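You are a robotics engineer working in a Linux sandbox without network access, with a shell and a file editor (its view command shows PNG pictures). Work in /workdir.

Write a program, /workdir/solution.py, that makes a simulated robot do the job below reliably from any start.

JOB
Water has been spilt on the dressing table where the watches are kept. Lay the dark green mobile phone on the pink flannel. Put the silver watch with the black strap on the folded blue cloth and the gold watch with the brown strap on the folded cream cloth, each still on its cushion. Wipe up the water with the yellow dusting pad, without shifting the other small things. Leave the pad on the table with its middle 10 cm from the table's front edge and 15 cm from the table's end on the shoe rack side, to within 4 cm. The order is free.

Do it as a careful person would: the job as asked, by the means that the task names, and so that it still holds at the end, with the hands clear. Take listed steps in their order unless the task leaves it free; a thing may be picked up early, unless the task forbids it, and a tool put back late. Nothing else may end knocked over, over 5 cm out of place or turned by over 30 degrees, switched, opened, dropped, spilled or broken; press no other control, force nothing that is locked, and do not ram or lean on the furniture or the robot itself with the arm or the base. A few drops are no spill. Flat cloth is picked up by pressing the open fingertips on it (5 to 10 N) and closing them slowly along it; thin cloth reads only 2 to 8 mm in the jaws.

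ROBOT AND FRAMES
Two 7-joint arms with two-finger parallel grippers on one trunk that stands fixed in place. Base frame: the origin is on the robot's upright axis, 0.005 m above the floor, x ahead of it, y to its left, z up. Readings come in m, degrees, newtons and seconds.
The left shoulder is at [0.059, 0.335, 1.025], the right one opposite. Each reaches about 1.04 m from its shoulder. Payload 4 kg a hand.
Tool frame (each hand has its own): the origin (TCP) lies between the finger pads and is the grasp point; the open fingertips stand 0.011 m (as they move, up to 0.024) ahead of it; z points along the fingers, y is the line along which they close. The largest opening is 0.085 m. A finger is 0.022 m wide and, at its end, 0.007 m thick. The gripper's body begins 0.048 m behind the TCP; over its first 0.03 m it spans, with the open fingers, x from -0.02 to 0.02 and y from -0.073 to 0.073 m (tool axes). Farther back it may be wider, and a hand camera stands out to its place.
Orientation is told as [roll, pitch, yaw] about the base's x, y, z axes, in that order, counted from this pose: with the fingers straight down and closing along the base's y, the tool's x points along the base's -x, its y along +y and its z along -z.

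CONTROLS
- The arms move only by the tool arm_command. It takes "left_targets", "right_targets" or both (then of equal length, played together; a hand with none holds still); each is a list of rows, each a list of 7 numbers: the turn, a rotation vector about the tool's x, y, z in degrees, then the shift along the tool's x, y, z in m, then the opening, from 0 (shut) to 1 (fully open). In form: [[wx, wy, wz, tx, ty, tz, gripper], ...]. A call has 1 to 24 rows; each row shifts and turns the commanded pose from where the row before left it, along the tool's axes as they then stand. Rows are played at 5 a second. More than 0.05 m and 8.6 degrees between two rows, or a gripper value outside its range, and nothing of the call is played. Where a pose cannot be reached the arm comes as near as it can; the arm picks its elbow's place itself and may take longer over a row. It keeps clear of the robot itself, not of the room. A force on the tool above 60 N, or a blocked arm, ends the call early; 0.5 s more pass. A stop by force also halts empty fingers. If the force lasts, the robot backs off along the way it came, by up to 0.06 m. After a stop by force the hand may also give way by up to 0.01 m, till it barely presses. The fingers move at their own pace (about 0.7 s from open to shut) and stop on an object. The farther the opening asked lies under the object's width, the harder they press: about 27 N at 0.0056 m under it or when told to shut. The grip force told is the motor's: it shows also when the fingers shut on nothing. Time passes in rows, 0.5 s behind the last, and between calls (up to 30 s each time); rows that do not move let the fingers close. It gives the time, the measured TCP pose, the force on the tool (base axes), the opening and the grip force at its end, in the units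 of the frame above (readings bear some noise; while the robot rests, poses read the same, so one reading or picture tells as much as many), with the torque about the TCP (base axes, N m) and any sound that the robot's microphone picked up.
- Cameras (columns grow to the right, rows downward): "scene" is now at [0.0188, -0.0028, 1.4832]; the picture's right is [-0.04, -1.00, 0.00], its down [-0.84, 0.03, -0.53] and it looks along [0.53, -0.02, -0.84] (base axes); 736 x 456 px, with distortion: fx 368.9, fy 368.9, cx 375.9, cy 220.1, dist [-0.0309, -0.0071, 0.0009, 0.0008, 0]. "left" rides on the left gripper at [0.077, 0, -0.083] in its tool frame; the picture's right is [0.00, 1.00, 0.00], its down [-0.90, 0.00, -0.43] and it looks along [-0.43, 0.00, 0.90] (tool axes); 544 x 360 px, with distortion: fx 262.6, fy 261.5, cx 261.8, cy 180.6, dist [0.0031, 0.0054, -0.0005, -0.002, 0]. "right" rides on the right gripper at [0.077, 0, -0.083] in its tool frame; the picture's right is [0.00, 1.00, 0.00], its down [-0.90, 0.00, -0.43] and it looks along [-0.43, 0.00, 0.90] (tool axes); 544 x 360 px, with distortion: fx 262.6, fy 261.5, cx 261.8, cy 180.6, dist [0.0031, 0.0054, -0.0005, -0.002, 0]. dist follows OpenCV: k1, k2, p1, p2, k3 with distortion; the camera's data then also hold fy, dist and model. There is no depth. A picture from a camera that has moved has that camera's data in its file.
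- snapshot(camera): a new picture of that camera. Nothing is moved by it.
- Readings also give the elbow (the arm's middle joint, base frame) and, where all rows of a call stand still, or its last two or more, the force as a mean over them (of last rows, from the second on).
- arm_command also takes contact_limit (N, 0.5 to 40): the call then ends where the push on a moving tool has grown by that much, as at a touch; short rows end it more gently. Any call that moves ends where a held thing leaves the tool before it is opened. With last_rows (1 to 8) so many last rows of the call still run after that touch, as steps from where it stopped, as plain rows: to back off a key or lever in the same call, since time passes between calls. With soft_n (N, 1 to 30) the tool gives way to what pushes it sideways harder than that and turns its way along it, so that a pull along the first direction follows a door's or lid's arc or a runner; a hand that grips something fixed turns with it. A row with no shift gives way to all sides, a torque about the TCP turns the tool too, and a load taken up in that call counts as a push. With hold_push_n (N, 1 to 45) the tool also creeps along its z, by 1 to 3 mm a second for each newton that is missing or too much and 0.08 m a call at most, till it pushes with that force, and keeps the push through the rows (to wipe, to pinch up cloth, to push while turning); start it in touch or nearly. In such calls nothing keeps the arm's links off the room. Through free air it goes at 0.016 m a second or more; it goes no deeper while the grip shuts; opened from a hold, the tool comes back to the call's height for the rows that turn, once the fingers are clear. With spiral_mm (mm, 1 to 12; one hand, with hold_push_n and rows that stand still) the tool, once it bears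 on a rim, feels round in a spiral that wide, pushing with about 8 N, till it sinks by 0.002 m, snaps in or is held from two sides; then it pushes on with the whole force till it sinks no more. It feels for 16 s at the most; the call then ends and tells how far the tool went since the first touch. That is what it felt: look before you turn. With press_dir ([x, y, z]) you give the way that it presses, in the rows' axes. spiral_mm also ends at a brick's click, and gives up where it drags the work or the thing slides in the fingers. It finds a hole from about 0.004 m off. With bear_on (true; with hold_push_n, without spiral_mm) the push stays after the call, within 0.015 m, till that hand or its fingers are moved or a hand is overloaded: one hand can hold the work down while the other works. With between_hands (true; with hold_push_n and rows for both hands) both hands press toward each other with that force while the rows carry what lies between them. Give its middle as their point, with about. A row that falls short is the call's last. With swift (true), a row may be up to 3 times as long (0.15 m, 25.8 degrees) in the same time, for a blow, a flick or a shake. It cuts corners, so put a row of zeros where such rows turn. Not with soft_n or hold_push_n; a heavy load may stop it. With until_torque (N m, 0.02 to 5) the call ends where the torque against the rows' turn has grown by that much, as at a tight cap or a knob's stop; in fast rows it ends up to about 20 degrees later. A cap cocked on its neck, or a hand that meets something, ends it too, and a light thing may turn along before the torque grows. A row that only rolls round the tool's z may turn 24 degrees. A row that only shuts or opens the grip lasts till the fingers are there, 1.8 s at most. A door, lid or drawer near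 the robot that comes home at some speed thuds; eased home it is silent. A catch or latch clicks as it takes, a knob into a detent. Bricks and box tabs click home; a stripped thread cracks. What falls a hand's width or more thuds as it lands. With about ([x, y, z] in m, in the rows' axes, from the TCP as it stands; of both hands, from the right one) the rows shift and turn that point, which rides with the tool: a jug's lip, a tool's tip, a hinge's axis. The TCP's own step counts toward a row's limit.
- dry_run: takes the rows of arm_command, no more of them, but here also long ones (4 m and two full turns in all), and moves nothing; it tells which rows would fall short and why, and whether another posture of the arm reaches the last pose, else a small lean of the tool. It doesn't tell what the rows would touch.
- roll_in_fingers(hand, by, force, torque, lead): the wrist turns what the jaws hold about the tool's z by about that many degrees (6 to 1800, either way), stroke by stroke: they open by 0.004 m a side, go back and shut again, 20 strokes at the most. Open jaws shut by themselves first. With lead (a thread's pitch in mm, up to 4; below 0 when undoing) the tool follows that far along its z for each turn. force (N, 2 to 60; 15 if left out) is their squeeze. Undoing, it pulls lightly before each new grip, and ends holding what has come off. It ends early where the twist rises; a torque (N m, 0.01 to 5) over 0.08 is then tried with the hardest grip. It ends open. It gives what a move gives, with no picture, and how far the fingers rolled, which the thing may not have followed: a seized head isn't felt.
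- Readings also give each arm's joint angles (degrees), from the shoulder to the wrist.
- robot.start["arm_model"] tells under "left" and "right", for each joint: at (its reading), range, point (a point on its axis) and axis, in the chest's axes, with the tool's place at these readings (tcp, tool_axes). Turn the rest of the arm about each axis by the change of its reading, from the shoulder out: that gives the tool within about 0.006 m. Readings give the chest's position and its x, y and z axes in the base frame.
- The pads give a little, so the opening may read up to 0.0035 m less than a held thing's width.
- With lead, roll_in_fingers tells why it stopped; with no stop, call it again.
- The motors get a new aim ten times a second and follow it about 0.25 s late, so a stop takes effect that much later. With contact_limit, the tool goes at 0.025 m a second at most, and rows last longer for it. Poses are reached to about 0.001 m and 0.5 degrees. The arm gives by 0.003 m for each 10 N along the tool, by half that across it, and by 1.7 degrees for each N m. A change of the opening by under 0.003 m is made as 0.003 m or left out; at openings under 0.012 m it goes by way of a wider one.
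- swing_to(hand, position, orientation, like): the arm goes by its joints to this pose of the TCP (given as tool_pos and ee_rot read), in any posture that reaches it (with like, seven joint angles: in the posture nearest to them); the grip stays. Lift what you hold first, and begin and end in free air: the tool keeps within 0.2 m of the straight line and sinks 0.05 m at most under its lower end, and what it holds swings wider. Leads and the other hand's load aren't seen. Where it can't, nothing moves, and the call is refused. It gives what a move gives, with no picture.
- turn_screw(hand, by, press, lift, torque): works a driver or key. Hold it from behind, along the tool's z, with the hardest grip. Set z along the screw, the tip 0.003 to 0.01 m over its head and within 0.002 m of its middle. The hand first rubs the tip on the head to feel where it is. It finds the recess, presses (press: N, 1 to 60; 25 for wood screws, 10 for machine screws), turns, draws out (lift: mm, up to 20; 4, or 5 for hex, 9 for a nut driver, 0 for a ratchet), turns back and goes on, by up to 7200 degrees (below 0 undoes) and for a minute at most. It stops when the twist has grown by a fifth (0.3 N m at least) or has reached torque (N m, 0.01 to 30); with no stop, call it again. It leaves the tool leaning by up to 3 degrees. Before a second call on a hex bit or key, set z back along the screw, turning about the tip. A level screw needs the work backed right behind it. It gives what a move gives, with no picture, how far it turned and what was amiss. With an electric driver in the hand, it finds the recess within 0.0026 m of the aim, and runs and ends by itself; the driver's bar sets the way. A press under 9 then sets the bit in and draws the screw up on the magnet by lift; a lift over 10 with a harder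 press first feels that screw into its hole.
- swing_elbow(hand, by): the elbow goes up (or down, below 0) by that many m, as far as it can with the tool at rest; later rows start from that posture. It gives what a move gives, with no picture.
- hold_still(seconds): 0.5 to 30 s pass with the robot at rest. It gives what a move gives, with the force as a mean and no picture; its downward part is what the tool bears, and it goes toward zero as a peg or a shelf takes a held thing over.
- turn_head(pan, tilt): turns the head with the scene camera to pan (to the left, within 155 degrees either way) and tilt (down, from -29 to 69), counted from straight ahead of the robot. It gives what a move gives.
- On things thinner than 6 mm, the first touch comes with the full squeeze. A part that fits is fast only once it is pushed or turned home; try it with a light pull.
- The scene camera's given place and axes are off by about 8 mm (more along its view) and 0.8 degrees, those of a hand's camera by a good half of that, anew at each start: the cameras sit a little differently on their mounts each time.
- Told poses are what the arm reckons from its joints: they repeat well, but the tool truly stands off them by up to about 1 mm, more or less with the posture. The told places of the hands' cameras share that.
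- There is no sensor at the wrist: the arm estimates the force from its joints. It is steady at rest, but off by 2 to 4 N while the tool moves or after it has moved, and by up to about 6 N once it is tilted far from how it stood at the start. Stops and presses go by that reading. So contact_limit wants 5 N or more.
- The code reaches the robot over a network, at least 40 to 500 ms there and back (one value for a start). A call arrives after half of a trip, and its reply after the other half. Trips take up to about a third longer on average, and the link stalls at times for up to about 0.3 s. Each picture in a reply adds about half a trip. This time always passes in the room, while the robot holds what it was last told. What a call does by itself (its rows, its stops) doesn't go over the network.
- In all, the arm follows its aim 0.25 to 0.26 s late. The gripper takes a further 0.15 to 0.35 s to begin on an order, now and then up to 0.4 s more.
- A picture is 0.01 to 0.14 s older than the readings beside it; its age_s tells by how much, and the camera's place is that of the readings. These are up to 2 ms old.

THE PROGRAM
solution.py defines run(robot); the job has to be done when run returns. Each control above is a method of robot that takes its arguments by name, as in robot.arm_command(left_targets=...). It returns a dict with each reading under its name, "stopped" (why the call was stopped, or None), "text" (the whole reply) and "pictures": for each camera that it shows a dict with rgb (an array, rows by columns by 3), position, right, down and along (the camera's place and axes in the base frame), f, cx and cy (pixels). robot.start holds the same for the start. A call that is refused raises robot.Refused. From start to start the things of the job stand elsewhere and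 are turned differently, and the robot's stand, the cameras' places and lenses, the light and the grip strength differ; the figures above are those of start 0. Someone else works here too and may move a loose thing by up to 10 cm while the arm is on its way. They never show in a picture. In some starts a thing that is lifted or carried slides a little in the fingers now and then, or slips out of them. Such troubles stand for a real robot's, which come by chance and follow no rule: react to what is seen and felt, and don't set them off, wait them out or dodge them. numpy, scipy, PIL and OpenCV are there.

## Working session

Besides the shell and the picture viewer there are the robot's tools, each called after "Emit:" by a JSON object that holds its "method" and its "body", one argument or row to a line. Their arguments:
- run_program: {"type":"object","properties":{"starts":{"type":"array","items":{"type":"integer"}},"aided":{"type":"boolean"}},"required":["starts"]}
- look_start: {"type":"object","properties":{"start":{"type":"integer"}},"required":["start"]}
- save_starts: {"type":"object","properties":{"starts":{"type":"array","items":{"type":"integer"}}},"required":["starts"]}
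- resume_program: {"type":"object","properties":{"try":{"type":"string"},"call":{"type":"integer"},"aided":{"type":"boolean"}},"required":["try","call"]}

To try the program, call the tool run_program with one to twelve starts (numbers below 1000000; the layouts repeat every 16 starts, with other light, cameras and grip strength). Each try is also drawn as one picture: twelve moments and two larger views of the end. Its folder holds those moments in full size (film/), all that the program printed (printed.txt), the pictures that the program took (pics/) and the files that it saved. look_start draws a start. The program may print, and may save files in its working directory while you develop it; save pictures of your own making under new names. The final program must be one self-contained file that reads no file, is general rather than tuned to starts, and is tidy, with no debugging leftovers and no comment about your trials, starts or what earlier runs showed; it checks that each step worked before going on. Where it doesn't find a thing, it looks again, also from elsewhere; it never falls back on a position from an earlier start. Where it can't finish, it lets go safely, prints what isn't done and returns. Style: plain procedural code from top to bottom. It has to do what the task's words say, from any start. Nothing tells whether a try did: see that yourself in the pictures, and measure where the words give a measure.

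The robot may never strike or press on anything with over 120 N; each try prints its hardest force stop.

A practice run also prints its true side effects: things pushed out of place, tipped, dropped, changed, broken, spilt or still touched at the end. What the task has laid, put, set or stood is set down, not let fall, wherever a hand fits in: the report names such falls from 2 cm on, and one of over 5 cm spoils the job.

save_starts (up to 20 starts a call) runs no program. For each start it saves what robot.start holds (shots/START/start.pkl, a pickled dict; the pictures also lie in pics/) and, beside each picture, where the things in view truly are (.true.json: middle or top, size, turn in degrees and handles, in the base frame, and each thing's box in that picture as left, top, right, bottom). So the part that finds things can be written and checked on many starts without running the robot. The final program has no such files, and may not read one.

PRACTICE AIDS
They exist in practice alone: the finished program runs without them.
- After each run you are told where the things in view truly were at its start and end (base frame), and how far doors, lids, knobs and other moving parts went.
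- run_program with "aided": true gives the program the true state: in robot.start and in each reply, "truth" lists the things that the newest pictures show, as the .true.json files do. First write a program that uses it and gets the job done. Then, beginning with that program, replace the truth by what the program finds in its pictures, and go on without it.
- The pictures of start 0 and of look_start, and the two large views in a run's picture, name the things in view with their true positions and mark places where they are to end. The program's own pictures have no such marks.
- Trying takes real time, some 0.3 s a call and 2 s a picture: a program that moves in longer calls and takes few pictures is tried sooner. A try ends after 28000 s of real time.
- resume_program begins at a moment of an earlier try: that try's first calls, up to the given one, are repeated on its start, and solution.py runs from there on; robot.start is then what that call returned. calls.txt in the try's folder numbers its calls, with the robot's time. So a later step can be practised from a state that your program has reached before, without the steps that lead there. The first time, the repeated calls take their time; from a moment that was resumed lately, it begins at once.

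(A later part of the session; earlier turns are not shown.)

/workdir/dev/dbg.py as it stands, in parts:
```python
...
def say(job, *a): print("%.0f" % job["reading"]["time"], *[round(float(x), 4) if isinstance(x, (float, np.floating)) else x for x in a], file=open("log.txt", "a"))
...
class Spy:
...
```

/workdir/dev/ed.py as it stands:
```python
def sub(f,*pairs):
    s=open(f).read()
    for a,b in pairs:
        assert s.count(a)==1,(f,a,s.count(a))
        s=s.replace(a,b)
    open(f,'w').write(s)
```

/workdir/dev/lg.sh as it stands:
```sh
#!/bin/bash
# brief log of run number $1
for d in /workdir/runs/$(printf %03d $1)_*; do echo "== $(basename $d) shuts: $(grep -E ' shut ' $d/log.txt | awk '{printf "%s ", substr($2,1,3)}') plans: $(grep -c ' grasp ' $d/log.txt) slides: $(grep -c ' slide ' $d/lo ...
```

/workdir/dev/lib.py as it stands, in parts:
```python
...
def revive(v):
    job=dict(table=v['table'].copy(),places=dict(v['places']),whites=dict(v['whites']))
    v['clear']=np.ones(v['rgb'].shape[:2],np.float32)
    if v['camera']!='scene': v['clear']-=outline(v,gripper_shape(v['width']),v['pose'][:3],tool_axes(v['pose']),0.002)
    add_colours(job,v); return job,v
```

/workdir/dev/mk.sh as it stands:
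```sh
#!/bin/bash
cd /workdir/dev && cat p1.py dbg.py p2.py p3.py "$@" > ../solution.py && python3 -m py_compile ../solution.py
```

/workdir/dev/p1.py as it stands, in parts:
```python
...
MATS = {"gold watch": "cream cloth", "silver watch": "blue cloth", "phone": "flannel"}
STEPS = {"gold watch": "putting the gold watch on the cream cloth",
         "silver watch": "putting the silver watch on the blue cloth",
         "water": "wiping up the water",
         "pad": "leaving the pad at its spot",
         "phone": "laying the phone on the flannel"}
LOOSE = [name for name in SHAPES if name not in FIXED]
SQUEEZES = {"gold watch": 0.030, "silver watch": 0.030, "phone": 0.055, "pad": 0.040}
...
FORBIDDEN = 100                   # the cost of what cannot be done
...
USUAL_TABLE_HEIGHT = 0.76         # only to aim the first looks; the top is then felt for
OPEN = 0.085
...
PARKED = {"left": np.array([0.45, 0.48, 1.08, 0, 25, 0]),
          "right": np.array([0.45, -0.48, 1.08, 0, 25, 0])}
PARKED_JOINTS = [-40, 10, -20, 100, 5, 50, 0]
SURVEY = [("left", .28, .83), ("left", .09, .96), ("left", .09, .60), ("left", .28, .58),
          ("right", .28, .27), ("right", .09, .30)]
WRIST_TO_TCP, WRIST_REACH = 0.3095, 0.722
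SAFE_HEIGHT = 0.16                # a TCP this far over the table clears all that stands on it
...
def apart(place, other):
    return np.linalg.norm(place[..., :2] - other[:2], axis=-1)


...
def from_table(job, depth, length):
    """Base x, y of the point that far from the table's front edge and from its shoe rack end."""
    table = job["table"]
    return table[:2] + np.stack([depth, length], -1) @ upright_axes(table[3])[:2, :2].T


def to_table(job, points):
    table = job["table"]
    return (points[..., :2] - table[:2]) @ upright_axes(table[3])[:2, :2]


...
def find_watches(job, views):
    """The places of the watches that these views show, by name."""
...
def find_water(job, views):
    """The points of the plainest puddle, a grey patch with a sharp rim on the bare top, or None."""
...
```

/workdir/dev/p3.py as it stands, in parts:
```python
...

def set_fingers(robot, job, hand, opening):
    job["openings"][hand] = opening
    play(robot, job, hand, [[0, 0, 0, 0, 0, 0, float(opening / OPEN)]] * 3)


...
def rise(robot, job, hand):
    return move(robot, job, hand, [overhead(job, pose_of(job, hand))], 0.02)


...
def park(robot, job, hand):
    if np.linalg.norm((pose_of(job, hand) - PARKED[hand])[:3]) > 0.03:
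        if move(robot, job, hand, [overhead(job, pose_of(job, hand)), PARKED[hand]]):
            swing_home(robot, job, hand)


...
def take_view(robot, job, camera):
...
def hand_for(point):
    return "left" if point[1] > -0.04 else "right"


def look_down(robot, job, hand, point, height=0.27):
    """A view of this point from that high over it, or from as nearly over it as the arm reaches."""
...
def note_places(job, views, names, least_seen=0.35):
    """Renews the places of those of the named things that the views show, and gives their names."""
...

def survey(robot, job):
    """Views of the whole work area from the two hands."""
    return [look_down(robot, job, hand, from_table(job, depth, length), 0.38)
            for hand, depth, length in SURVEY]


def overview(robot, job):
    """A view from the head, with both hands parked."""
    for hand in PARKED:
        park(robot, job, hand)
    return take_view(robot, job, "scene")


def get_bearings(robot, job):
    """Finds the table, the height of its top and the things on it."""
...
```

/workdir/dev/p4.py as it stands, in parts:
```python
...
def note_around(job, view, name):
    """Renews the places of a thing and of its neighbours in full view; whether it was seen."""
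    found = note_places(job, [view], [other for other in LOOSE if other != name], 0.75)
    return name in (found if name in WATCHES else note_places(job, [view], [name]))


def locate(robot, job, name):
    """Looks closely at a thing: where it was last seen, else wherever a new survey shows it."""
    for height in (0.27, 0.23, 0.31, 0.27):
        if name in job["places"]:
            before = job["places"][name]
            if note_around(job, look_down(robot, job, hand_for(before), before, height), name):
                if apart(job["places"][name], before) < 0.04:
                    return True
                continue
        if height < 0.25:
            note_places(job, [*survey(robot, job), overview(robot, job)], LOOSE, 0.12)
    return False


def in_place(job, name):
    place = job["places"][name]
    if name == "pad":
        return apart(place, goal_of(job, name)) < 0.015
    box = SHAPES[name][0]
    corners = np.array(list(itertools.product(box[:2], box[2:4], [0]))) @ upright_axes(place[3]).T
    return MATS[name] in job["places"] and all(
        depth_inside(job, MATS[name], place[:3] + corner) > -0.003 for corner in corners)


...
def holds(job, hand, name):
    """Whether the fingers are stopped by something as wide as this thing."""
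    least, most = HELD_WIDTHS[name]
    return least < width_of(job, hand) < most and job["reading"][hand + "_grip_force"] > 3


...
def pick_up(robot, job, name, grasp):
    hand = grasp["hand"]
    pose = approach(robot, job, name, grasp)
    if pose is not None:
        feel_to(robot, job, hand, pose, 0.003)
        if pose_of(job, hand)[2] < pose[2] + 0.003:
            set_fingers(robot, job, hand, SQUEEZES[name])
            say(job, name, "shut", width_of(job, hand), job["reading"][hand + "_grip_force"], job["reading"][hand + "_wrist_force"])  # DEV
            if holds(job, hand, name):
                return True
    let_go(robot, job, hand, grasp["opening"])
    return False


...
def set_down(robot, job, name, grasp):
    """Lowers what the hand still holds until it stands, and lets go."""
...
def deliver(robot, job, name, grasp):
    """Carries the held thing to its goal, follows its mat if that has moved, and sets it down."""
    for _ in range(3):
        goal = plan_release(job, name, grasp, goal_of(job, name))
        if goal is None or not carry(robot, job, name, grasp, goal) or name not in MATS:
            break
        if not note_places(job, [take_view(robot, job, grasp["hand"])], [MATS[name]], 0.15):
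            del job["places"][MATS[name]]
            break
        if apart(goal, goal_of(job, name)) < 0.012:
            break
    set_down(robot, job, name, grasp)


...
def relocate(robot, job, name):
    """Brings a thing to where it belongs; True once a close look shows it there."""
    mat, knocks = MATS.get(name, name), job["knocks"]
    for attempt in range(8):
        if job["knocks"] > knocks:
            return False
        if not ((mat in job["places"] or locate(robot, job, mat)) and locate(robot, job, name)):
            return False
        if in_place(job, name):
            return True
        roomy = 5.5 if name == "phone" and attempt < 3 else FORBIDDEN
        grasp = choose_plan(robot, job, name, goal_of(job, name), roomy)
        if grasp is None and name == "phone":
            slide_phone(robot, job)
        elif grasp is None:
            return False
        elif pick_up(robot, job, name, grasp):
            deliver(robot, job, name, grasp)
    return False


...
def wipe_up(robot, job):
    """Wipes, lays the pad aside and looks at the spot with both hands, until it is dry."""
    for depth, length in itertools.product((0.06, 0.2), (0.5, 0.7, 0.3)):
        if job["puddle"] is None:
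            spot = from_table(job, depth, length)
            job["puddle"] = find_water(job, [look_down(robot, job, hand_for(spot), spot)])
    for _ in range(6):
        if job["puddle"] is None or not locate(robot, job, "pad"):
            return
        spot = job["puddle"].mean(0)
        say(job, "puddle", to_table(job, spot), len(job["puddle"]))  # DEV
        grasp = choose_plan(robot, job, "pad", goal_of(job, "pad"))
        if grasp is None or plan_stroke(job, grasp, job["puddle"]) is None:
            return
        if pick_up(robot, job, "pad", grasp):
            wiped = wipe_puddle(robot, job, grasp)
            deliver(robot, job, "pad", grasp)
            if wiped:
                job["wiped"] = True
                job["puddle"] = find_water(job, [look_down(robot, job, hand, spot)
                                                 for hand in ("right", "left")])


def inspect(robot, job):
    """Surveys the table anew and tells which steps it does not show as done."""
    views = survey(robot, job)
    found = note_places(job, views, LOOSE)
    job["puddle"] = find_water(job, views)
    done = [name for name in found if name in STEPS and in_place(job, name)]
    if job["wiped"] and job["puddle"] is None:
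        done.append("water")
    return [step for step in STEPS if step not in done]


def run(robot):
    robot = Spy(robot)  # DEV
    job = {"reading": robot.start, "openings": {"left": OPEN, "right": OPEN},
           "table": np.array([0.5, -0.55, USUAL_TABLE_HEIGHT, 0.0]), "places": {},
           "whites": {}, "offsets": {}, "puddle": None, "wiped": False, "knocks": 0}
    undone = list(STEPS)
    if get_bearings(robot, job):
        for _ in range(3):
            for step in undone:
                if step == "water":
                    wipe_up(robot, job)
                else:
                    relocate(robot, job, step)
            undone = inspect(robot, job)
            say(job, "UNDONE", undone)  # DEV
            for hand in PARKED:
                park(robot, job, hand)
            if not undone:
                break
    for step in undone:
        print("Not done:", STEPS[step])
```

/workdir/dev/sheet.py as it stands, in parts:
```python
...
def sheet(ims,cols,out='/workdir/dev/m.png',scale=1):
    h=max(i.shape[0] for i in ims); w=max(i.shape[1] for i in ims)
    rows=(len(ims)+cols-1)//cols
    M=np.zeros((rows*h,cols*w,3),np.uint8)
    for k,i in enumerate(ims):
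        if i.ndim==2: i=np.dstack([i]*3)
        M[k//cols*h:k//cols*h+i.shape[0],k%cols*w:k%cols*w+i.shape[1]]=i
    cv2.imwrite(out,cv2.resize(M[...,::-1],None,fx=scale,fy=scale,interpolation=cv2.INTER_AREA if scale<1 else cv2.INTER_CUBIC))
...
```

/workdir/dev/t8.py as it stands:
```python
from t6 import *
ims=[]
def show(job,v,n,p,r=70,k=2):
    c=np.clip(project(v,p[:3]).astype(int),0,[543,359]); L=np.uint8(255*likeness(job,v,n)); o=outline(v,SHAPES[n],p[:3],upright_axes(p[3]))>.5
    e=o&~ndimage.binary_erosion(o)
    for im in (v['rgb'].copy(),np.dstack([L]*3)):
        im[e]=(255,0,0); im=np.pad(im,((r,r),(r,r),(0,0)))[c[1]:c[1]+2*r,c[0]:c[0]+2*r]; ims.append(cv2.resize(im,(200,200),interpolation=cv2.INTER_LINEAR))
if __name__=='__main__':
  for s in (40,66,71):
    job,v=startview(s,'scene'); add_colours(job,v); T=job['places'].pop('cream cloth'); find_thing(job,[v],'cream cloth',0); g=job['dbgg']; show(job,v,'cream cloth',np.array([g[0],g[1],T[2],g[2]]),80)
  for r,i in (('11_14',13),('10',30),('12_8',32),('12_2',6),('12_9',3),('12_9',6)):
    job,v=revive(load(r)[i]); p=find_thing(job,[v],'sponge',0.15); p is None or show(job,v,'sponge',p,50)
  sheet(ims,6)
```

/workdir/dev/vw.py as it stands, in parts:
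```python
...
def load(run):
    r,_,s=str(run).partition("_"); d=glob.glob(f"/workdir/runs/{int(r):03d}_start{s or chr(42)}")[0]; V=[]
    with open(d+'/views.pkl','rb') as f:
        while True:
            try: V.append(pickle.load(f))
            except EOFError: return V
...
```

```bash
cd /workdir/dev && python3 - <<'E'
from ed import sub
s=open('p4.py').read()
a=s.index('def locate('); b=s.index('def in_place(')
s=s[:a]+'''def look_closely(robot, job, name):
    """Whether a look from straight above shows the thing; follows it if it has been moved."""
    for height in (0.27, 0.29, 0.33) if name in job["places"] else ():
        before = job["places"][name]
        view = look_down(robot, job, hand_for(before), before, height)
        if note_around(job, view, name) and apart(job["places"][name], before) < 0.04:
            return True
    return False


def search(robot, job):
    """Looks the table over from new standpoints, for something that is missing."""
    note_places(job, [*survey(robot, job, SEARCH, 0.33), overview(robot, job)], LOOSE, 0.12)


def locate(robot, job, name):
    if look_closely(robot, job, name):
        return True
    search(robot, job)
    return look_closely(robot, job, name)


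'''+s[b:]
a=s.index('def inspect(')
s=s[:a]+'''def inspect(robot, job):
    """Surveys the table anew and tells which steps it does not show as done."""
    views = survey(robot, job)
    found = note_places(job, [*views, overview(robot, job)], LOOSE)
    job["puddle"] = find_water(job, views)
    done = [name for name in SQUEEZES
            if (name in found or look_closely(robot, job, name)) and in_place(job, name)]
    if job["wiped"] and job["puddle"] is None:
        done.append("water")
    return [step for step in STEPS if step not in done]


def attempt(robot, job, step):
    """Tries one step; if the robot refuses a call, what the hand holds is set down."""
    try:
        if step == "water":
            wipe_up(robot, job)
        else:
            relocate(robot, job, step)
    except robot.Refused as refusal:
        print("Refused while", STEPS[step] + ":", refusal)
        if job["held"]:
            set_down(robot, job, *job["held"])


def run(robot):
    robot = Spy(robot)  # DEV
    job = {"reading": robot.start, "openings": {"left": OPEN, "right": OPEN}, "held": None,
           "table": np.array([0.5, -0.55, USUAL_TABLE_HEIGHT, 0.0]), "places": {},
           "whites": {}, "offsets": {}, "puddle": None, "wiped": False, "knocks": 0}
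    undone = list(STEPS)
    rounds = 3 if get_bearings(robot, job) else 0
    while undone and rounds:
        for step in undone:
            attempt(robot, job, step)
        undone, rounds = inspect(robot, job), rounds - 1
        say(job, "UNDONE", undone)  # DEV
    for hand in PARKED:
        park(robot, job, hand)
    for step in undone:
        print("Not done:", STEPS[step])
'''
open('p4.py','w').write(s)
sub('p4.py',
('''            if holds(job, hand, name):
                return True
''','''            if holds(job, hand, name):
                job["held"] = name, grasp
                return True
'''),
('''    set_fingers(robot, job, hand, opening)
    rise(''','''    set_fingers(robot, job, hand, opening)
    job["held"] = None
    rise('''),
('''        if not note_places(job, [take_view(robot, job, grasp["hand"])], [MATS[name]], 0.15):
            del job["places"][MATS[name]]
            break
''','''        note_places(job, [take_view(robot, job, grasp["hand"])], [MATS[name]], 0.15)
'''),
('''    mat, knocks = MATS.get(name, name), job["knocks"]
    for attempt in range(8):
        if job["knocks"] > knocks:
            return False
        if not ((mat in job["places"] or locate(robot, job, mat)) and locate(robot, job, name)):
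            return False
        if in_place(job, name):
            return True
        roomy = 5.5 if name == "phone" and attempt < 3 else FORBIDDEN
''','''    mat, knocks = MATS.get(name, name), job["knocks"]
    if mat not in job["places"]:
        search(robot, job)
    for tries in range(8 if mat in job["places"] else 0):
        if job["knocks"] > knocks or not locate(robot, job, name) or in_place(job, name):
            return
        roomy = 5.5 if name == "phone" and tries < 3 else FORBIDDEN
'''),
('''        elif grasp is None:
            return False
        elif pick_up(robot, job, name, grasp):
            deliver(robot, job, name, grasp)
    return False
''','''        elif grasp is None:
            return
        elif pick_up(robot, job, name, grasp):
            deliver(robot, job, name, grasp)
'''),
('"""Brings a thing to where it belongs; True once a close look shows it there."""','"""Brings a thing to where it belongs, until a close look shows it there."""'),
('''    for depth, length in itertools.product((0.06, 0.2), (0.5, 0.7, 0.3)):
        if job["puddle"] is None:
            spot = from_table(job, depth, length)
            job["puddle"] = find_water(job, [look_down(robot, job, hand_for(spot), spot)])
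''','''    if job["puddle"] is None:
        job["puddle"] = find_water(job, survey(robot, job, SEARCH, 0.28))
    if job["puddle"] is None:
        job["puddle"] = find_water(job, [overview(robot, job)])
'''),
)
sub('p3.py',
('''def survey(robot, job):
    """Views of the whole work area from the two hands."""
    return [look_down(robot, job, hand, from_table(job, depth, length), 0.38)
            for hand, depth, length in SURVEY]''','''def survey(robot, job, standpoints=SURVEY, height=0.38):
    """Views of the whole work area from the two hands."""
    return [look_down(robot, job, hand, from_table(job, depth, length), height)
            for hand, depth, length in standpoints]'''))
sub('p1.py',
('''SURVEY = [("left", .28, .83), ("left", .09, .96), ("left", .09, .60), ("left", .28, .58),
          ("right", .28, .27), ("right", .09, .30)]
''','''# Standpoints of the hands' cameras over the table: hand, depth, length.
SURVEY = (("left", .28, .83), ("left", .09, .96), ("left", .09, .60), ("left", .28, .58),
          ("right", .28, .27), ("right", .09, .30))
SEARCH = (("left", .05, .50), ("left", .32, .50), ("left", .32, .75), ("left", .05, .80),
          ("left", .10, 1.15), ("right", .08, .80), ("right", .05, .50), ("right", .25, .20))
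'''))
E
./mk.sh p4.py && python3 t2.py r 2>&1 | cut -c1-150
```

```text
2 gold  [ 17. -10.  86.] (1, array([  8.,  17., -10.,   1.,   3.]), 19) cost 6.5 t 1.3 0.5 (5, 0.044)
8 silve [-16.  -2. -87.] (2, array([ -1., -16.,  -2.,   1.,  -2.]), 19) cost 4.5 t 1.2 0.3 (4, 0.044)
9 silve [ 15. -21. 111.] (3, array([ -1.,  15., -21.,  -0.,  -1.]), 15) cost 5.9 t 1.2 0.3 (4, 0.03)
14 gold  [ -20.  -25. -125.] (1, array([ 14., -20., -25.,   0.,  -8.]), 9) cost 14.7 t 1.3 0.2 (5, 0.044)
15 phone [ 0. 40. 47.] (0, array([  0.,   0.,  40., -10.,   2.]), 11) cost 5.1 t 0.4 4.7 (6, 0.044)
```

Emit:
{"method": "run_program", "body": {
  "starts": [2,9,52,71,15,3],
  "aided": true
}}

```text
start 2: the program ran to its end; ended at 312 s after 131 calls; force stops 0; side effects: none; picture: runs/015_start2/film.png
truly, at the start (base frame, m): mobile phone middle [0.655, -0.223, 0.764], turned 169.0 degrees; make-up flannel middle [0.836, -0.429, 0.763], its own corners [[0.747, -0.511, 0.763], [0.914, -0.518, 0.763], [0.923, -0.351, 0.763], [0.756, -0.344, 0.763]], 100% lying open; automatic watch on its cushion middle [0.501, 0.1, 0.779], turned 117.0 degrees; polishing cloth middle [0.555, 0.237, 0.766], turned 2.0 degrees; automatic watch on its cushion middle [0.794, -0.041, 0.779], turned 81.0 degrees; polishing cloth middle [0.551, 0.45, 0.766], turned 91.0 degrees; dusting pad middle [0.568, -0.293, 0.775]; dressing table top [0.728, 0.525, 0.76], turned 2.0 degrees; make-up sponge middle [0.562, -0.166, 0.778]; ultrasonic cleaner start button middle [0.69, 0.283, 0.852], slid to -0.0 (shut 0.0, open 0.004); watch winder power switch middle [0.78, 0.08, 0.808], slid to 0.0 (shut 0.0, open 0.028); musical jewel box crank middle [0.756, -0.271, 0.796], turned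 to 0.0 degrees (shut 0.0, open 360.0); ultrasonic cleaner lid middle [0.779, 0.347, 0.854], turned to -0.0 degrees (shut 0.0, open 100.0); ultrasonic cleaner middle [0.757, 0.346, 0.805], turned -88.0 degrees; watch winder cup middle [0.848, 0.069, 0.841], turned to -0.0 degrees (shut 0.0, open 360.0); musical jewel box lid middle [0.835, -0.201, 0.851], turned to -0.0 degrees (shut 0.0, open 100.0)
truly, at the end (base frame, m): mobile phone middle [0.839, -0.431, 0.77], turned -95.0 degrees; make-up flannel middle [0.836, -0.429, 0.763], its own corners [[0.747, -0.511, 0.763], [0.914, -0.518, 0.763], [0.923, -0.351, 0.763], [0.756, -0.344, 0.763]], 100% lying open; automatic watch on its cushion middle [0.554, 0.239, 0.791], turned 120.0 degrees; polishing cloth middle [0.555, 0.237, 0.766], turned 2.0 degrees; automatic watch on its cushion middle [0.549, 0.449, 0.791], turned 138.0 degrees; polishing cloth middle [0.551, 0.45, 0.766], turned 91.0 degrees; dusting pad middle [0.585, -0.43, 0.775]; dressing table top [0.728, 0.525, 0.76], turned 2.0 degrees; stand of gel nail tips middle [0.58, 0.593, 0.77], turned -88.0 degrees; ultrasonic cleaner start button middle [0.69, 0.283, 0.852], slid to -0.0 (shut 0.0, open 0.004); stand of gel nail tips middle [0.574, 0.718, 0.77], turned -88.0 degrees; nail lamp start button middle [0.78, 0.597, 0.864], slid to -0.0 (shut 0.0, open 0.004); ultrasonic cleaner lid middle [0.779, 0.347, 0.854], turned to -0.0 degrees (shut 0.0, open 100.0); ultrasonic cleaner middle [0.757, 0.346, 0.805], turned -88.0 degrees; blusher compact lid middle [0.5, 0.8, 0.779], turned to -0.0 degrees (shut 0.0, open 100.0); make-up sponge middle [0.562, -0.166, 0.778]
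truly, parts that move: ultrasonic cleaner start button slides from 0 (shut) to 4 (open) mm: -0 at the start, -0 to -0 on the way, -0 at the end; watch winder power switch slides from 0 (shut) to 28 (open) mm: 0 at the start, 0 to 0 on the way, 0 at the end; musical jewel box crank turns from 0 (shut) to 360 (open) degrees: 0 at the start, 0 to 0 on the way, 0 at the end; ultrasonic cleaner lid turns from 0 (shut) to 100 (open) degrees: -0 at the start, -0 to -0 on the way, -0 at the end; watch winder cup turns from 0 (shut) to 360 (open) degrees: -0 at the start, -0 to -0 on the way, -0 at the end; musical jewel box lid turns from 0 (shut) to 100 (open) degrees: -0 at the start, -0 to -0 on the way, -0 at the end; nail lamp start button slides from 0 (shut) to 4 (open) mm: -0 at the start, -0 to -0 on the way, -0 at the end; blusher compact lid turns from 0 (shut) to 100 (open) degrees: -0 at the start, -0 to -0 on the way, -0 at the end

start 9: the program ran to its end; ended at 1296 s after 488 calls; force stops 0; side effects: none; picture: runs/015_start9/film.png
truly, at the start (base frame, m): mobile phone middle [0.736, -0.049, 0.762], turned 4.0 degrees; make-up flannel middle [0.87, -0.388, 0.761], its own corners [[0.783, -0.472, 0.761], [0.949, -0.476, 0.761], [0.955, -0.309, 0.761], [0.788, -0.305, 0.761]], 100% lying open; automatic watch on its cushion middle [0.837, -0.011, 0.777], turned -63.0 degrees; polishing cloth middle [0.553, 0.231, 0.764], turned -91.0 degrees; automatic watch on its cushion middle [0.59, 0.109, 0.777], turned 95.0 degrees; polishing cloth middle [0.523, 0.418, 0.764], turned -176.0 degrees; dusting pad middle [0.599, -0.258, 0.773]; dressing table top [0.743, 0.563, 0.758], turned 4.0 degrees; make-up sponge middle [0.59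, -0.131, 0.776]; musical jewel box crank middle [0.787, -0.231, 0.794], turned to 0.0 degrees (shut 0.0, open 360.0); musical jewel box lid middle [0.864, -0.161, 0.849], turned to -0.0 degrees (shut 0.0, open 100.0); musical jewel box middle [0.873, -0.16, 0.803], turned -86.0 degrees; ultrasonic cleaner start button middle [0.71, 0.32, 0.85], slid to -0.0 (shut 0.0, open 0.004); right dressing chest jewellery drawer middle [0.741, -0.299, 0.607], slid to 0.0 (shut 0.0, open 0.36); watch winder power switch middle [0.804, 0.12, 0.806], slid to 0.0 (shut 0.0, open 0.028)
truly, at the end (base frame, m): mobile phone middle [0.874, -0.385, 0.767], turned -90.0 degrees; make-up flannel middle [0.87, -0.388, 0.761], its own corners [[0.783, -0.472, 0.761], [0.949, -0.476, 0.761], [0.955, -0.309, 0.761], [0.788, -0.305, 0.761]], 100% lying open; automatic watch on its cushion middle [0.837, -0.011, 0.777], turned -63.0 degrees; polishing cloth middle [0.553, 0.231, 0.764], turned -91.0 degrees; automatic watch on its cushion middle [0.547, 0.438, 0.789], turned 135.0 degrees; polishing cloth middle [0.523, 0.418, 0.764], turned -176.0 degrees; dusting pad middle [0.618, -0.392, 0.773]; dressing table top [0.743, 0.563, 0.758], turned 4.0 degrees; stand of gel nail tips middle [0.593, 0.629, 0.768], turned -86.0 degrees; ultrasonic cleaner start button middle [0.71, 0.32, 0.85], slid to -0.0 (shut 0.0, open 0.004); ultrasonic cleaner lid middle [0.798, 0.386, 0.852], turned to -0.0 degrees (shut 0.0, open 100.0); ultrasonic cleaner middle [0.775, 0.385, 0.803], turned -86.0 degrees; nail lamp start button middle [0.793, 0.636, 0.862], slid to -0.0 (shut 0.0, open 0.004); stand of gel nail tips middle [0.585, 0.753, 0.768], turned -86.0 degrees
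truly, parts that move: musical jewel box crank turns from 0 (shut) to 360 (open) degrees: 0 at the start, 0 to 0 on the way, 0 at the end; musical jewel box lid turns from 0 (shut) to 100 (open) degrees: -0 at the start, -0 to -0 on the way, -0 at the end; ultrasonic cleaner start button slides from 0 (shut) to 4 (open) mm: -0 at the start, -0 to -0 on the way, -0 at the end; right dressing chest jewellery drawer slides from 0 (shut) to 360 (open) mm: 0 at the start, 0 to 0 on the way, 0 at the end; watch winder power switch slides from 0 (shut) to 28 (open) mm: 0 at the start, 0 to 0 on the way, 0 at the end; ultrasonic cleaner lid turns from 0 (shut) to 100 (open) degrees: -0 at the start, -0 to -0 on the way, -0 at the end; nail lamp start button slides from 0 (shut) to 4 (open) mm: -0 at the start, -0 to -0 on the way, -0 at the end; watch winder cup turns from 0 (shut) to 360 (open) degrees: -0 at the start, -0 to -0 on the way, -0 at the end
Not done: putting the silver watch on the blue cloth

start 52: the program ran to its end; ended at 306 s after 130 calls; force stops 0; side effects: none; picture: runs/015_start52/film.png
truly, at the start (base frame, m): mobile phone middle [0.698, -0.317, 0.755], turned 13.0 degrees; make-up flannel middle [0.821, -0.525, 0.754], its own corners [[0.72, -0.593, 0.754], [0.884, -0.625, 0.754], [0.918, -0.462, 0.754], [0.754, -0.429, 0.754]], 100% lying open; automatic watch on its cushion middle [0.731, -0.031, 0.77], turned 60.0 degrees; polishing cloth middle [0.646, 0.176, 0.757], turned -6.0 degrees; automatic watch on its cushion middle [0.585, 0.036, 0.77], turned -46.0 degrees; polishing cloth middle [0.667, 0.365, 0.757], turned -6.0 degrees; dusting pad middle [0.577, -0.35, 0.766]; dressing table top [0.861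, 0.434, 0.751], turned -6.0 degrees; ultrasonic cleaner start button middle [0.786, 0.2, 0.843], slid to -0.0 (shut 0.0, open 0.004); make-up sponge middle [0.59, -0.223, 0.769]; watch winder power switch middle [0.844, -0.013, 0.799], slid to 0.0 (shut 0.0, open 0.028); ultrasonic cleaner middle [0.862, 0.252, 0.796], turned -96.0 degrees; ultrasonic cleaner lid middle [0.885, 0.25, 0.845], turned to -0.0 degrees (shut 0.0, open 100.0); musical jewel box crank middle [0.766, -0.356, 0.787], turned to 0.0 degrees (shut 0.0, open 360.0); watch winder cup middle [0.909, -0.035, 0.832], turned to -0.0 degrees (shut 0.0, open 360.0)
truly, at the end (base frame, m): mobile phone middle [0.82, -0.522, 0.76], turned 75.0 degrees; make-up flannel middle [0.821, -0.525, 0.754], its own corners [[0.72, -0.593, 0.754], [0.884, -0.625, 0.754], [0.918, -0.462, 0.754], [0.754, -0.429, 0.754]], 100% lying open; automatic watch on its cushion middle [0.649, 0.177, 0.782], turned 60.0 degrees; polishing cloth middle [0.646, 0.176, 0.757], turned -6.0 degrees; automatic watch on its cushion middle [0.671, 0.366, 0.782], turned -50.0 degrees; polishing cloth middle [0.667, 0.365, 0.757], turned -6.0 degrees; dusting pad middle [0.573, -0.488, 0.766]; dressing table top [0.861, 0.434, 0.751], turned -6.0 degrees; stand of gel nail tips middle [0.725, 0.524, 0.761], turned -96.0 degrees; make-up sponge middle [0.59, -0.223, 0.769]; musical jewel box crank middle [0.766, -0.356, 0.787], turned to 0.0 degrees (shut 0.0, open 360.0)
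truly, parts that move: ultrasonic cleaner start button slides from 0 (shut) to 4 (open) mm: -0 at the start, -0 to -0 on the way, -0 at the end; watch winder power switch slides from 0 (shut) to 28 (open) mm: 0 at the start, 0 to 0 on the way, 0 at the end; ultrasonic cleaner lid turns from 0 (shut) to 100 (open) degrees: -0 at the start, -0 to -0 on the way, -0 at the end; musical jewel box crank turns from 0 (shut) to 360 (open) degrees: 0 at the start, 0 to 0 on the way, 0 at the end; watch winder cup turns from 0 (shut) to 360 (open) degrees: -0 at the start, -0 to -0 on the way, -0 at the end; musical jewel box lid turns from 0 (shut) to 100 (open) degrees: -0 at the start, -0 to -0 on the way, -0 at the end; right dressing chest jewellery drawer slides from 0 (shut) to 360 (open) mm: 0 at the start, 0 to 0 on the way, 0 at the end; right dressing chest perfume drawer slides from 0 (shut) to 360 (open) mm: 0 at the start, 0 to 0 on the way, 0 at the end

start 71: the program ran to its end; ended at 416 s after 146 calls; force stops 0; side effects: none; picture: runs/015_start71/film.png
truly, at the start (base frame, m): mobile phone middle [0.714, -0.319, 0.769], turned -13.0 degrees; make-up flannel middle [0.841, -0.513, 0.768], its own corners [[0.746, -0.588, 0.768], [0.911, -0.609, 0.768], [0.934, -0.443, 0.768], [0.768, -0.422, 0.768]], 100% lying open; automatic watch on its cushion middle [0.691, -0.15, 0.784], turned 174.0 degrees; polishing cloth middle [0.618, 0.174, 0.771], turned -2.0 degrees; automatic watch on its cushion middle [0.747, -0.034, 0.784], turned 76.0 degrees; polishing cloth middle [0.626, 0.364, 0.771], turned -2.0 degrees; dusting pad middle [0.585, -0.355, 0.78]; dressing table top [0.815, 0.446, 0.765], turned -2.0 degrees;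 make-up sponge middle [0.59, -0.228, 0.783]; ultrasonic cleaner start button middle [0.757, 0.208, 0.857], slid to -0.0 (shut 0.0, open 0.004); musical jewel box crank middle [0.775, -0.349, 0.801], turned to 0.0 degrees (shut 0.0, open 360.0)
truly, at the end (base frame, m): mobile phone middle [0.846, -0.519, 0.774], turned -100.0 degrees; make-up flannel middle [0.841, -0.513, 0.768], its own corners [[0.746, -0.588, 0.768], [0.911, -0.609, 0.768], [0.934, -0.443, 0.768], [0.768, -0.422, 0.768]], 100% lying open; automatic watch on its cushion middle [0.617, 0.174, 0.796], turned 175.0 degrees; polishing cloth middle [0.618, 0.174, 0.771], turned -2.0 degrees; automatic watch on its cushion middle [0.625, 0.363, 0.796], turned 75.0 degrees; polishing cloth middle [0.626, 0.364, 0.771], turned -2.0 degrees; dusting pad middle [0.59, -0.498, 0.78]; dressing table top [0.815, 0.446, 0.765], turned -2.0 degrees; stand of gel nail tips middle [0.673, 0.527, 0.775], turned -92.0 degrees; make-up sponge middle [0.59, -0.228, 0.783]; stand of gel nail tips middle [0.679, 0.652, 0.775], turned -92.0 degrees; blusher compact lid middle [0.612, 0.74, 0.784], turned to -0.0 degrees (shut 0.0, open 100.0); blusher compact middle [0.612, 0.74, 0.772], turned -99.0 degrees; musical jewel box crank middle [0.775, -0.349, 0.801], turned to 0.0 degrees (shut 0.0, open 360.0)
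truly, parts that move: ultrasonic cleaner start button slides from 0 (shut) to 4 (open) mm: -0 at the start, -0 to -0 on the way, -0 at the end; musical jewel box crank turns from 0 (shut) to 360 (open) degrees: 0 at the start, 0 to 0 on the way, 0 at the end; blusher compact lid turns from 0 (shut) to 100 (open) degrees: -0 at the start, -0 to -0 on the way, -0 at the end; ultrasonic cleaner lid turns from 0 (shut) to 100 (open) degrees: -0 at the start, -0 to -0 on the way, -0 at the end; watch winder power switch slides from 0 (shut) to 28 (open) mm: 0 at the start, 0 to 0 on the way, 0 at the end; watch winder cup turns from 0 (shut) to 360 (open) degrees: -0 at the start, -0 to -0 on the way, -0 at the end; nail lamp start button slides from 0 (shut) to 4 (open) mm: -0 at the start, -0 to -0 on the way, -0 at the end; musical jewel box lid turns from 0 (shut) to 100 (open) degrees: -0 at the start, -0 to -0 on the way, -0 at the end

start 15: the program ran to its end; ended at 330 s after 130 calls; force stops 0; side effects: none; picture: runs/015_start15/film.png
truly, at the start (base frame, m): mobile phone middle [0.698, -0.171, 0.758], turned 137.0 degrees; make-up flannel middle [0.853, -0.42, 0.757], its own corners [[0.766, -0.505, 0.757], [0.932, -0.508, 0.757], [0.938, -0.341, 0.757], [0.771, -0.337, 0.757]], 100% lying open; automatic watch on its cushion middle [0.711, 0.183, 0.773], turned -119.0 degrees; polishing cloth middle [0.558, 0.24, 0.76], turned 4.0 degrees; automatic watch on its cushion middle [0.53, 0.109, 0.773], turned -141.0 degrees; polishing cloth middle [0.559, 0.44, 0.76], turned 3.0 degrees; dusting pad middle [0.582, -0.29, 0.769]; dressing table top [0.725, 0.531, 0.754], turned 4.0 degrees; ultrasonic cleaner start button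 middle [0.692, 0.288, 0.846], slid to -0.0 (shut 0.0, open 0.004); make-up sponge middle [0.573, -0.163, 0.772]; watch winder power switch middle [0.786, 0.088, 0.802], slid to 0.0 (shut 0.0, open 0.028); ultrasonic cleaner lid middle [0.781, 0.354, 0.848], turned to -0.0 degrees (shut 0.0, open 100.0); ultrasonic cleaner middle [0.758, 0.353, 0.799], turned -86.0 degrees; watch winder cup middle [0.854, 0.078, 0.834], turned to -0.0 degrees (shut 0.0, open 360.0); musical jewel box crank middle [0.77, -0.264, 0.79], turned to 0.0 degrees (shut 0.0, open 360.0); watch winder middle [0.849, 0.078, 0.816], turned -86.0 degrees
truly, at the end (base frame, m): mobile phone middle [0.856, -0.418, 0.763], turned 85.0 degrees; make-up flannel middle [0.853, -0.42, 0.756], its own corners [[0.766, -0.504, 0.757], [0.932, -0.508, 0.757], [0.938, -0.341, 0.757], [0.771, -0.337, 0.757]], 100% lying open; automatic watch on its cushion middle [0.558, 0.242, 0.785], turned -135.0 degrees; polishing cloth middle [0.558, 0.24, 0.76], turned 4.0 degrees; automatic watch on its cushion middle [0.558, 0.442, 0.785], turned -145.0 degrees; polishing cloth middle [0.559, 0.44, 0.76], turned 3.0 degrees; dusting pad middle [0.603, -0.426, 0.769]; dressing table top [0.725, 0.531, 0.754], turned 4.0 degrees; stand of gel nail tips middle [0.576, 0.597, 0.764], turned -86.0 degrees; ultrasonic cleaner start button middle [0.692, 0.288, 0.846], slid to -0.0 (shut 0.0, open 0.004); nail lamp start button middle [0.776, 0.604, 0.858], slid to -0.0 (shut 0.0, open 0.004); stand of gel nail tips middle [0.568, 0.721, 0.764], turned -86.0 degrees; ultrasonic cleaner lid middle [0.781, 0.354, 0.848], turned to -0.0 degrees (shut 0.0, open 100.0); ultrasonic cleaner middle [0.758, 0.353, 0.799], turned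 -86.0 degrees; blusher compact lid middle [0.492, 0.802, 0.773], turned to -0.0 degrees (shut 0.0, open 100.0)
truly, parts that move: ultrasonic cleaner start button slides from 0 (shut) to 4 (open) mm: -0 at the start, -0 to -0 on the way, -0 at the end; watch winder power switch slides from 0 (shut) to 28 (open) mm: 0 at the start, 0 to 0 on the way, 0 at the end; ultrasonic cleaner lid turns from 0 (shut) to 100 (open) degrees: -0 at the start, -0 to -0 on the way, -0 at the end; watch winder cup turns from 0 (shut) to 360 (open) degrees: -0 at the start, -0 to -0 on the way, -0 at the end; musical jewel box crank turns from 0 (shut) to 360 (open) degrees: 0 at the start, 0 to 0 on the way, 0 at the end; nail lamp start button slides from 0 (shut) to 4 (open) mm: -0 at the start, -0 to -0 on the way, -0 at the end; musical jewel box lid turns from 0 (shut) to 100 (open) degrees: -0 at the start, -0 to -0 on the way, -0 at the end; blusher compact lid turns from 0 (shut) to 100 (open) degrees: -0 at the start, -0 to -0 on the way, -0 at the end

start 3: the program ran to its end; ended at 356 s after 155 calls; force stops 0; side effects: none; picture: runs/015_start3/film.png
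truly, at the start (base frame, m): mobile phone middle [0.694, -0.242, 0.765], turned 180.0 degrees; make-up flannel middle [0.86, -0.454, 0.763], its own corners [[0.766, -0.53, 0.763], [0.931, -0.549, 0.763], [0.952, -0.383, 0.763], [0.786, -0.364, 0.763]], 100% lying open; automatic watch on its cushion middle [0.773, 0.087, 0.78], turned -75.0 degrees; polishing cloth middle [0.602, 0.223, 0.766], turned 5.0 degrees; automatic watch on its cushion middle [0.654, 0.067, 0.78], turned 52.0 degrees; polishing cloth middle [0.649, 0.432, 0.766], turned 2.0 degrees; dusting pad middle [0.603, -0.299, 0.776]; dressing table top [0.823, 0.505, 0.76], turned -2.0 degrees; make-up sponge middle [0.606, -0.172, 0.779]; ultrasonic cleaner start button middle [0.767, 0.267, 0.853], slid to -0.0 (shut 0.0, open 0.004); musical jewel box crank middle [0.792, -0.29, 0.796], turned to 0.0 degrees (shut 0.0, open 360.0); watch winder power switch middle [0.842, 0.058, 0.808], slid to 0.0 (shut 0.0, open 0.028); ultrasonic cleaner middle [0.838, 0.324, 0.806], turned -92.0 degrees; ultrasonic cleaner lid middle [0.861, 0.324, 0.854], turned to -0.0 degrees (shut 0.0, open 100.0); musical jewel box lid middle [0.876, -0.227, 0.851], turned to -0.0 degrees (shut 0.0, open 100.0); watch winder cup middle [0.909, 0.042, 0.841], turned to -0.0 degrees (shut 0.0, open 360.0)
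truly, at the end (base frame, m): mobile phone middle [0.862, -0.459, 0.77], turned -100.0 degrees; make-up flannel middle [0.86, -0.454, 0.763], its own corners [[0.766, -0.53, 0.763], [0.931, -0.549, 0.763], [0.952, -0.383, 0.763], [0.786, -0.364, 0.763]], 100% lying open; automatic watch on its cushion middle [0.6, 0.223, 0.792], turned -74.0 degrees; polishing cloth middle [0.602, 0.223, 0.766], turned 5.0 degrees; automatic watch on its cushion middle [0.648, 0.434, 0.792], turned 51.0 degrees; polishing cloth middle [0.649, 0.432, 0.766], turned 2.0 degrees; dusting pad middle [0.608, -0.442, 0.776]; dressing table top [0.823, 0.505, 0.76], turned -2.0 degrees; stand of gel nail tips middle [0.68, 0.584, 0.77], turned -92.0 degrees; ultrasonic cleaner start button middle [0.767, 0.267, 0.853], slid to -0.0 (shut 0.0, open 0.004)
truly, parts that move: ultrasonic cleaner start button slides from 0 (shut) to 4 (open) mm: -0 at the start, -0 to -0 on the way, -0 at the end; musical jewel box crank turns from 0 (shut) to 360 (open) degrees: 0 at the start, 0 to 0 on the way, 0 at the end; watch winder power switch slides from 0 (shut) to 28 (open) mm: 0 at the start, 0 to 0 on the way, 0 at the end; ultrasonic cleaner lid turns from 0 (shut) to 100 (open) degrees: -0 at the start, -0 to -0 on the way, -0 at the end; musical jewel box lid turns from 0 (shut) to 100 (open) degrees: -0 at the start, -0 to -0 on the way, -0 at the end; watch winder cup turns from 0 (shut) to 360 (open) degrees: -0 at the start, -0 to -0 on the way, -0 at the end; nail lamp start button slides from 0 (shut) to 4 (open) mm: -0 at the start, -0 to -0 on the way, -0 at the end; right dressing chest jewellery drawer slides from 0 (shut) to 360 (open) mm: 0 at the start, 0 to 0 on the way, 0 at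 the end
```

```bash
cd /workdir/dev && ./lg.sh 15 150 6; grep -v -E '^[0-9]+ v[0-9]+$' ../runs/015_start9/log.txt | sed -n 5,60p | cut -c1-170
```

```text
== 015_start15 shuts: gol sil pad pho  plans: 4 slides: 0
330 UNDONE []
== 015_start2 shuts: gol sil pad pho  plans: 4 slides: 0
312 UNDONE []
== 015_start3 shuts: gol gol sil pad pho  plans: 6 slides: 0
89 STOP 7 (left hand): the held thing left the tool; the commanded p [ 0.655 0.113 0.823 0. -0.7 -37.5 ] [-0.1, 1.0, 1.9]
356 UNDONE []
== 015_start52 shuts: gol sil pad pho  plans: 4 slides: 0
305 UNDONE []
== 015_start71 shuts: gol sil pad pho  plans: 4 slides: 1
326 STOP 2 (right hand): the held thing left the tool; the commanded [ 0.689 -0.36 0.816 0.2 -0.2 -30.9 ] [2.0, -1.0, -0.6]
415 UNDONE []
== 015_start9 shuts: gol pad pho  plans: 29 slides: 3
550 STOP 3 (right hand): the held thing left the tool; the commanded [ 0.717 -0.06 0.809 0.1 11.7 26.3 ] [-0.1, -0.9, 0.2]
578 SHORT [0.003 0.001 0.014 0.5 1. 0.1 ]
607 SHORT [0.003 0.002 0.015 0.6 0.9 0.3 ]
713 UNDONE ['silver watch']
1004 UNDONE ['silver watch']
1296 UNDONE ['silver watch']
59 table 0.7575 0.7575 [-1.9, -0.2, 6.9] [0.758]
62 v6 jewe@[372 363]/3 watc@[386 636]/3 clea@[311 914]/3 pad[-1  2]/3 phon[ 1 -2]/0 blue[-1  1]/0 crea[24 19]/1 flan[-1  1]/87 silv[0 0]/-1
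121 v15 pad[-2  1]/3 phon[ 2 -1]/0 blue[-1  1]/0 crea[24 19]/1 flan[-1  1]/87 silv[-1  0]/-1 gold[0 2]/-1
132 v16 phon[2 0]/0 gold[-1  0]/-1
132 gold watch grasp [ -0.   0. -85.] (1, array([ 1., -0.,  0.,  0., -0.]), 35) 0.9 [  0.547   0.437   0.77  -45.823]
142 v17 gold[0 0]/-1
146 v18 gold[0 1]/-1
153 gold watch shut 0.052 39.9 [-0.8, -3.4, 2.0]
153 route [[105, 651, 9], [105, 651, 30], [83, 981, 30]]
164 gold watch down -0.0026 0.052 [0.2, -2.3, 3.6]
171 v20 blue[-1  1]/0 gold[0 0]/-1
177 v21 silv[-1  0]/-1
177 silver watch grasp [ 12. -23. 111.] (3, array([  0.,  12., -23.,  -1.,  -1.]), 12) 6.1 [   0.552    0.232    0.77  -130.194]
191 v22 phon[ 3 -6]/0 silv[ 1 -1]/1
208 v24 silv[-1  0]/1
208 silver watch grasp [ 13. -23. 113.] (3, array([ -1.,  13., -23.,  -2.,   0.]), 13) 6.0 [   0.552    0.232    0.77  -129.556]
222 v25 phon[2 6]/0 silv[ 1 -1]/3
227 v26 silv[1 2]/13
239 v27 silv[0 0]/1
239 silver watch grasp [ 14. -22. 109.] (3, array([ -3.,  14., -22.,  -1.,  -1.]), 13) 6.0 [   0.552    0.232    0.77  -126.314]
254 v28 phon[ 3 -6]/0 silv[ 1 -1]/1
271 v30 silv[-1  0]/1
271 silver watch grasp [ 13. -22. 110.] (3, array([ -3.,  13., -22.,  -2.,  -1.]), 14) 5.8 [   0.552    0.232    0.77  -126.987]
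285 v31 phon[ 3 -6]/0 silv[ 0 -1]/1
302 v33 silv[-1  0]/1
302 silver watch grasp [ 13. -22. 111.] (3, array([ -2.,  13., -22.,  -0.,  -1.]), 13) 5.8 [   0.552    0.232    0.77  -128.035]
316 v34 phon[ 3 -6]/0 silv[ 1 -2]/1
333 v36 silv[-1  0]/1
333 silver watch grasp [ 13. -23. 110.] (3, array([ -3.,  13., -23.,  -1.,   0.]), 13) 5.7 [   0.552    0.232    0.77  -127.433]
349 touch [  0.824  -0.009   0.879  12.9   -22.6   110.4  ] [-2.6, -4.2, -2.0]
359 v37 silv[-1  0]/1
359 silver watch grasp [ 13. -23. 111.] (3, array([ -2.,  13., -23.,  -0.,  -1.]), 13) 5.8 [   0.552    0.232    0.77  -127.746]
373 v38 phon[ 3 -6]/0 silv[ 1 -2]/1
391 v40 silv[-1  0]/1
391 silver watch grasp [ 13. -22. 111.] (3, array([ -2.,  13., -22.,  -1.,  -2.]), 14) 5.8 [   0.552    0.232    0.77  -127.611]
406 v41 phon[ 3 -6]/0 silv[ 1 -1]/1
429 v43 spon[0 0]/3 phon[ 4 -1]/0
429 v43 pad[0 1]/3
429 puddle [0.098 0.516] 651
429 pad grasp [  0.   0. -86.] (0, array([ 1.,  0.,  0.,  0., -0.]), 70) 0.4 [ 0.618 -0.391  0.758  4.279]
439 v44 spon[ 1 -1]/3
439 v44 pad[ 0 -2]/3
444 v45 pad[ 0 -1]/3
451 pad shut 0.042 7.4 [-1.3, -1.0, 2.4]
451 route [[91, 284, 11], [150, 311, 24], [174, 423, 24], [145, 517, 24], [52, 517, 18]]
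467 stroke [0.146 0.518] -0.0015 [-6.1, -0.6, 6.3] 0.0423
470 stroke [0.059 0.516] -0.0014 [5.2, 0.4, 5.8] 0.0423
473 stroke [0.141 0.519] -0.0025 [-6.7, 0.1, 6.8] 0.0423
473 route [[141, 519, 5], [141, 519, 30], [186, 383, 24], [176, 330, 24], [111, 187, 24], [100, 150, 18]]
486 touch [  0.62   -0.392   0.79   -0.2     0.2   -85.   ] [-0.6, -0.7, 2.3]
486 pad down 0.0038 0.042 [-0.6, -0.7, 2.3]
519 v48 pad[0 0]/4
524 v49 silv[0 0]/1
524 v49 phon[2 0]/0
524 slide right [ 0.    12.     3.838] [-0.02  -0.009  0.    22.588] [ 0.718 -0.058  0.758 26.426]
532 v50 silv[ 0 -1]/-1
```

```bash
cd /workdir/dev && cat > t10.py <<'E'
from t8 import *
V=load('15_9')
for i in (3,4,22,23,26,29,32):
    job,v=revive(V[i]); W=find_watches(job,[v]); print(i,list(W),[(round(float(s),2),round(float(g),2),(to_table(job,p)*1000).round().tolist(),round(float(sl),2)) for s,g,p,sl,_ in job.get('dbgw',[])])
sheet([V[i]['rgb'] for i in (3,22,23)],3,scale=.8)
E
python3 t10.py; grep -E "slide|slid|pressed|STOP|SHORT|phon\[" ../runs/015_start71/log.txt | tail -12 | cut -c1-150;  grep -E "slide|slid|pressed|STOP|SHORT" ../runs/015_start9/log.txt | cut -c1-150
```

```text
3 ['silver watch'] [(0.95, 0.17, [102.0, 646.0], 0.15), (0.95, 0.19, [102.0, 646.0], 0.15)]
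4 ['silver watch'] [(0.88, -0.01, [341.0, 513.0], 0.27), (0.88, -0.01, [341.0, 513.0], 0.27)]
22 ['silver watch'] [(0.76, -0.04, [344.0, 514.0], 0.88), (0.76, -0.04, [344.0, 514.0], 0.88)]
23 [] []
26 ['silver watch'] [(0.55, -0.04, [345.0, 517.0], 1.37), (0.08, 0.08, [326.0, 536.0], 1.01)]
29 [] []
32 [] [(0.02, 0.11, [329.0, 537.0], 1.02)]
298 v23 phon[ 1 -1]/0
298 slide right [  0.      0.    -13.708] [ -0.027  -0.04    0.    -17.363] [  0.688  -0.361   0.765 -31.071]
306 v24 phon[ 3 -1]/0
311 v25 phon[ 3 -1]/0
320 pressed [ 0.001  0.    -0.     0.3    0.1    0.008] [-2.2, 0.6, 14.2]
324 slid [2.7, -1.4, 13.8]
326 STOP 2 (right hand): the held thing left the tool; the commanded  [  0.689  -0.36    0.816   0.2    -0.2   -30.9  ] [2.0, -1.0, -0.6]
329 v26 phon[ 1 -4]/0
338 v27 phon[ 1 -3]/0
342 v28 phon[ 0 -4]/0
372 v30 phon[ 3 -3]/0
415 v37 spon[0 1]/-2 pad[ 0 -2]/-4 phon[ 3 -2]/0 blue[-1  0]/0 crea[-1  0]/0 flan[ 2 -6]/82 gold[-1  0]/-1 silv[-1  0]/1
524 slide right [ 0.    12.     3.838] [-0.02  -0.009  0.    22.588] [ 0.718 -0.058  0.758 26.426]
545 pressed [ 0.003  0.001 -0.001  0.1   -0.2    0.162] [-5.0, -1.8, 13.4]
548 slid [0.4, 1.0, 15.8]
550 STOP 3 (right hand): the held thing left the tool; the commanded  [ 0.717 -0.06   0.809  0.1   11.7   26.3  ] [-0.1, -0.9, 0.2]
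553 slide right [ 0.    12.    13.035] [-0.017  0.01   0.    13.209] [ 0.704 -0.045  0.758 26.244]
573 pressed [ 0.004  0.002 -0.    -0.2    0.4   -0.135] [-3.7, -1.8, 13.7]
576 slid [5.2, -0.7, 14.0]
578 SHORT [0.003 0.001 0.014 0.5   1.    0.1  ]
581 slide right [ 0.    12.    16.606] [-0.017  0.01   0.    13.209] [ 0.699 -0.037  0.758 29.814]
602 pressed [ 0.004  0.001 -0.    -0.1    0.6   -0.306] [-4.5, -2.6, 14.0]
604 slid [-0.2, -0.1, 15.5]
607 SHORT [0.003 0.002 0.015 0.6   0.9   0.3  ]
```

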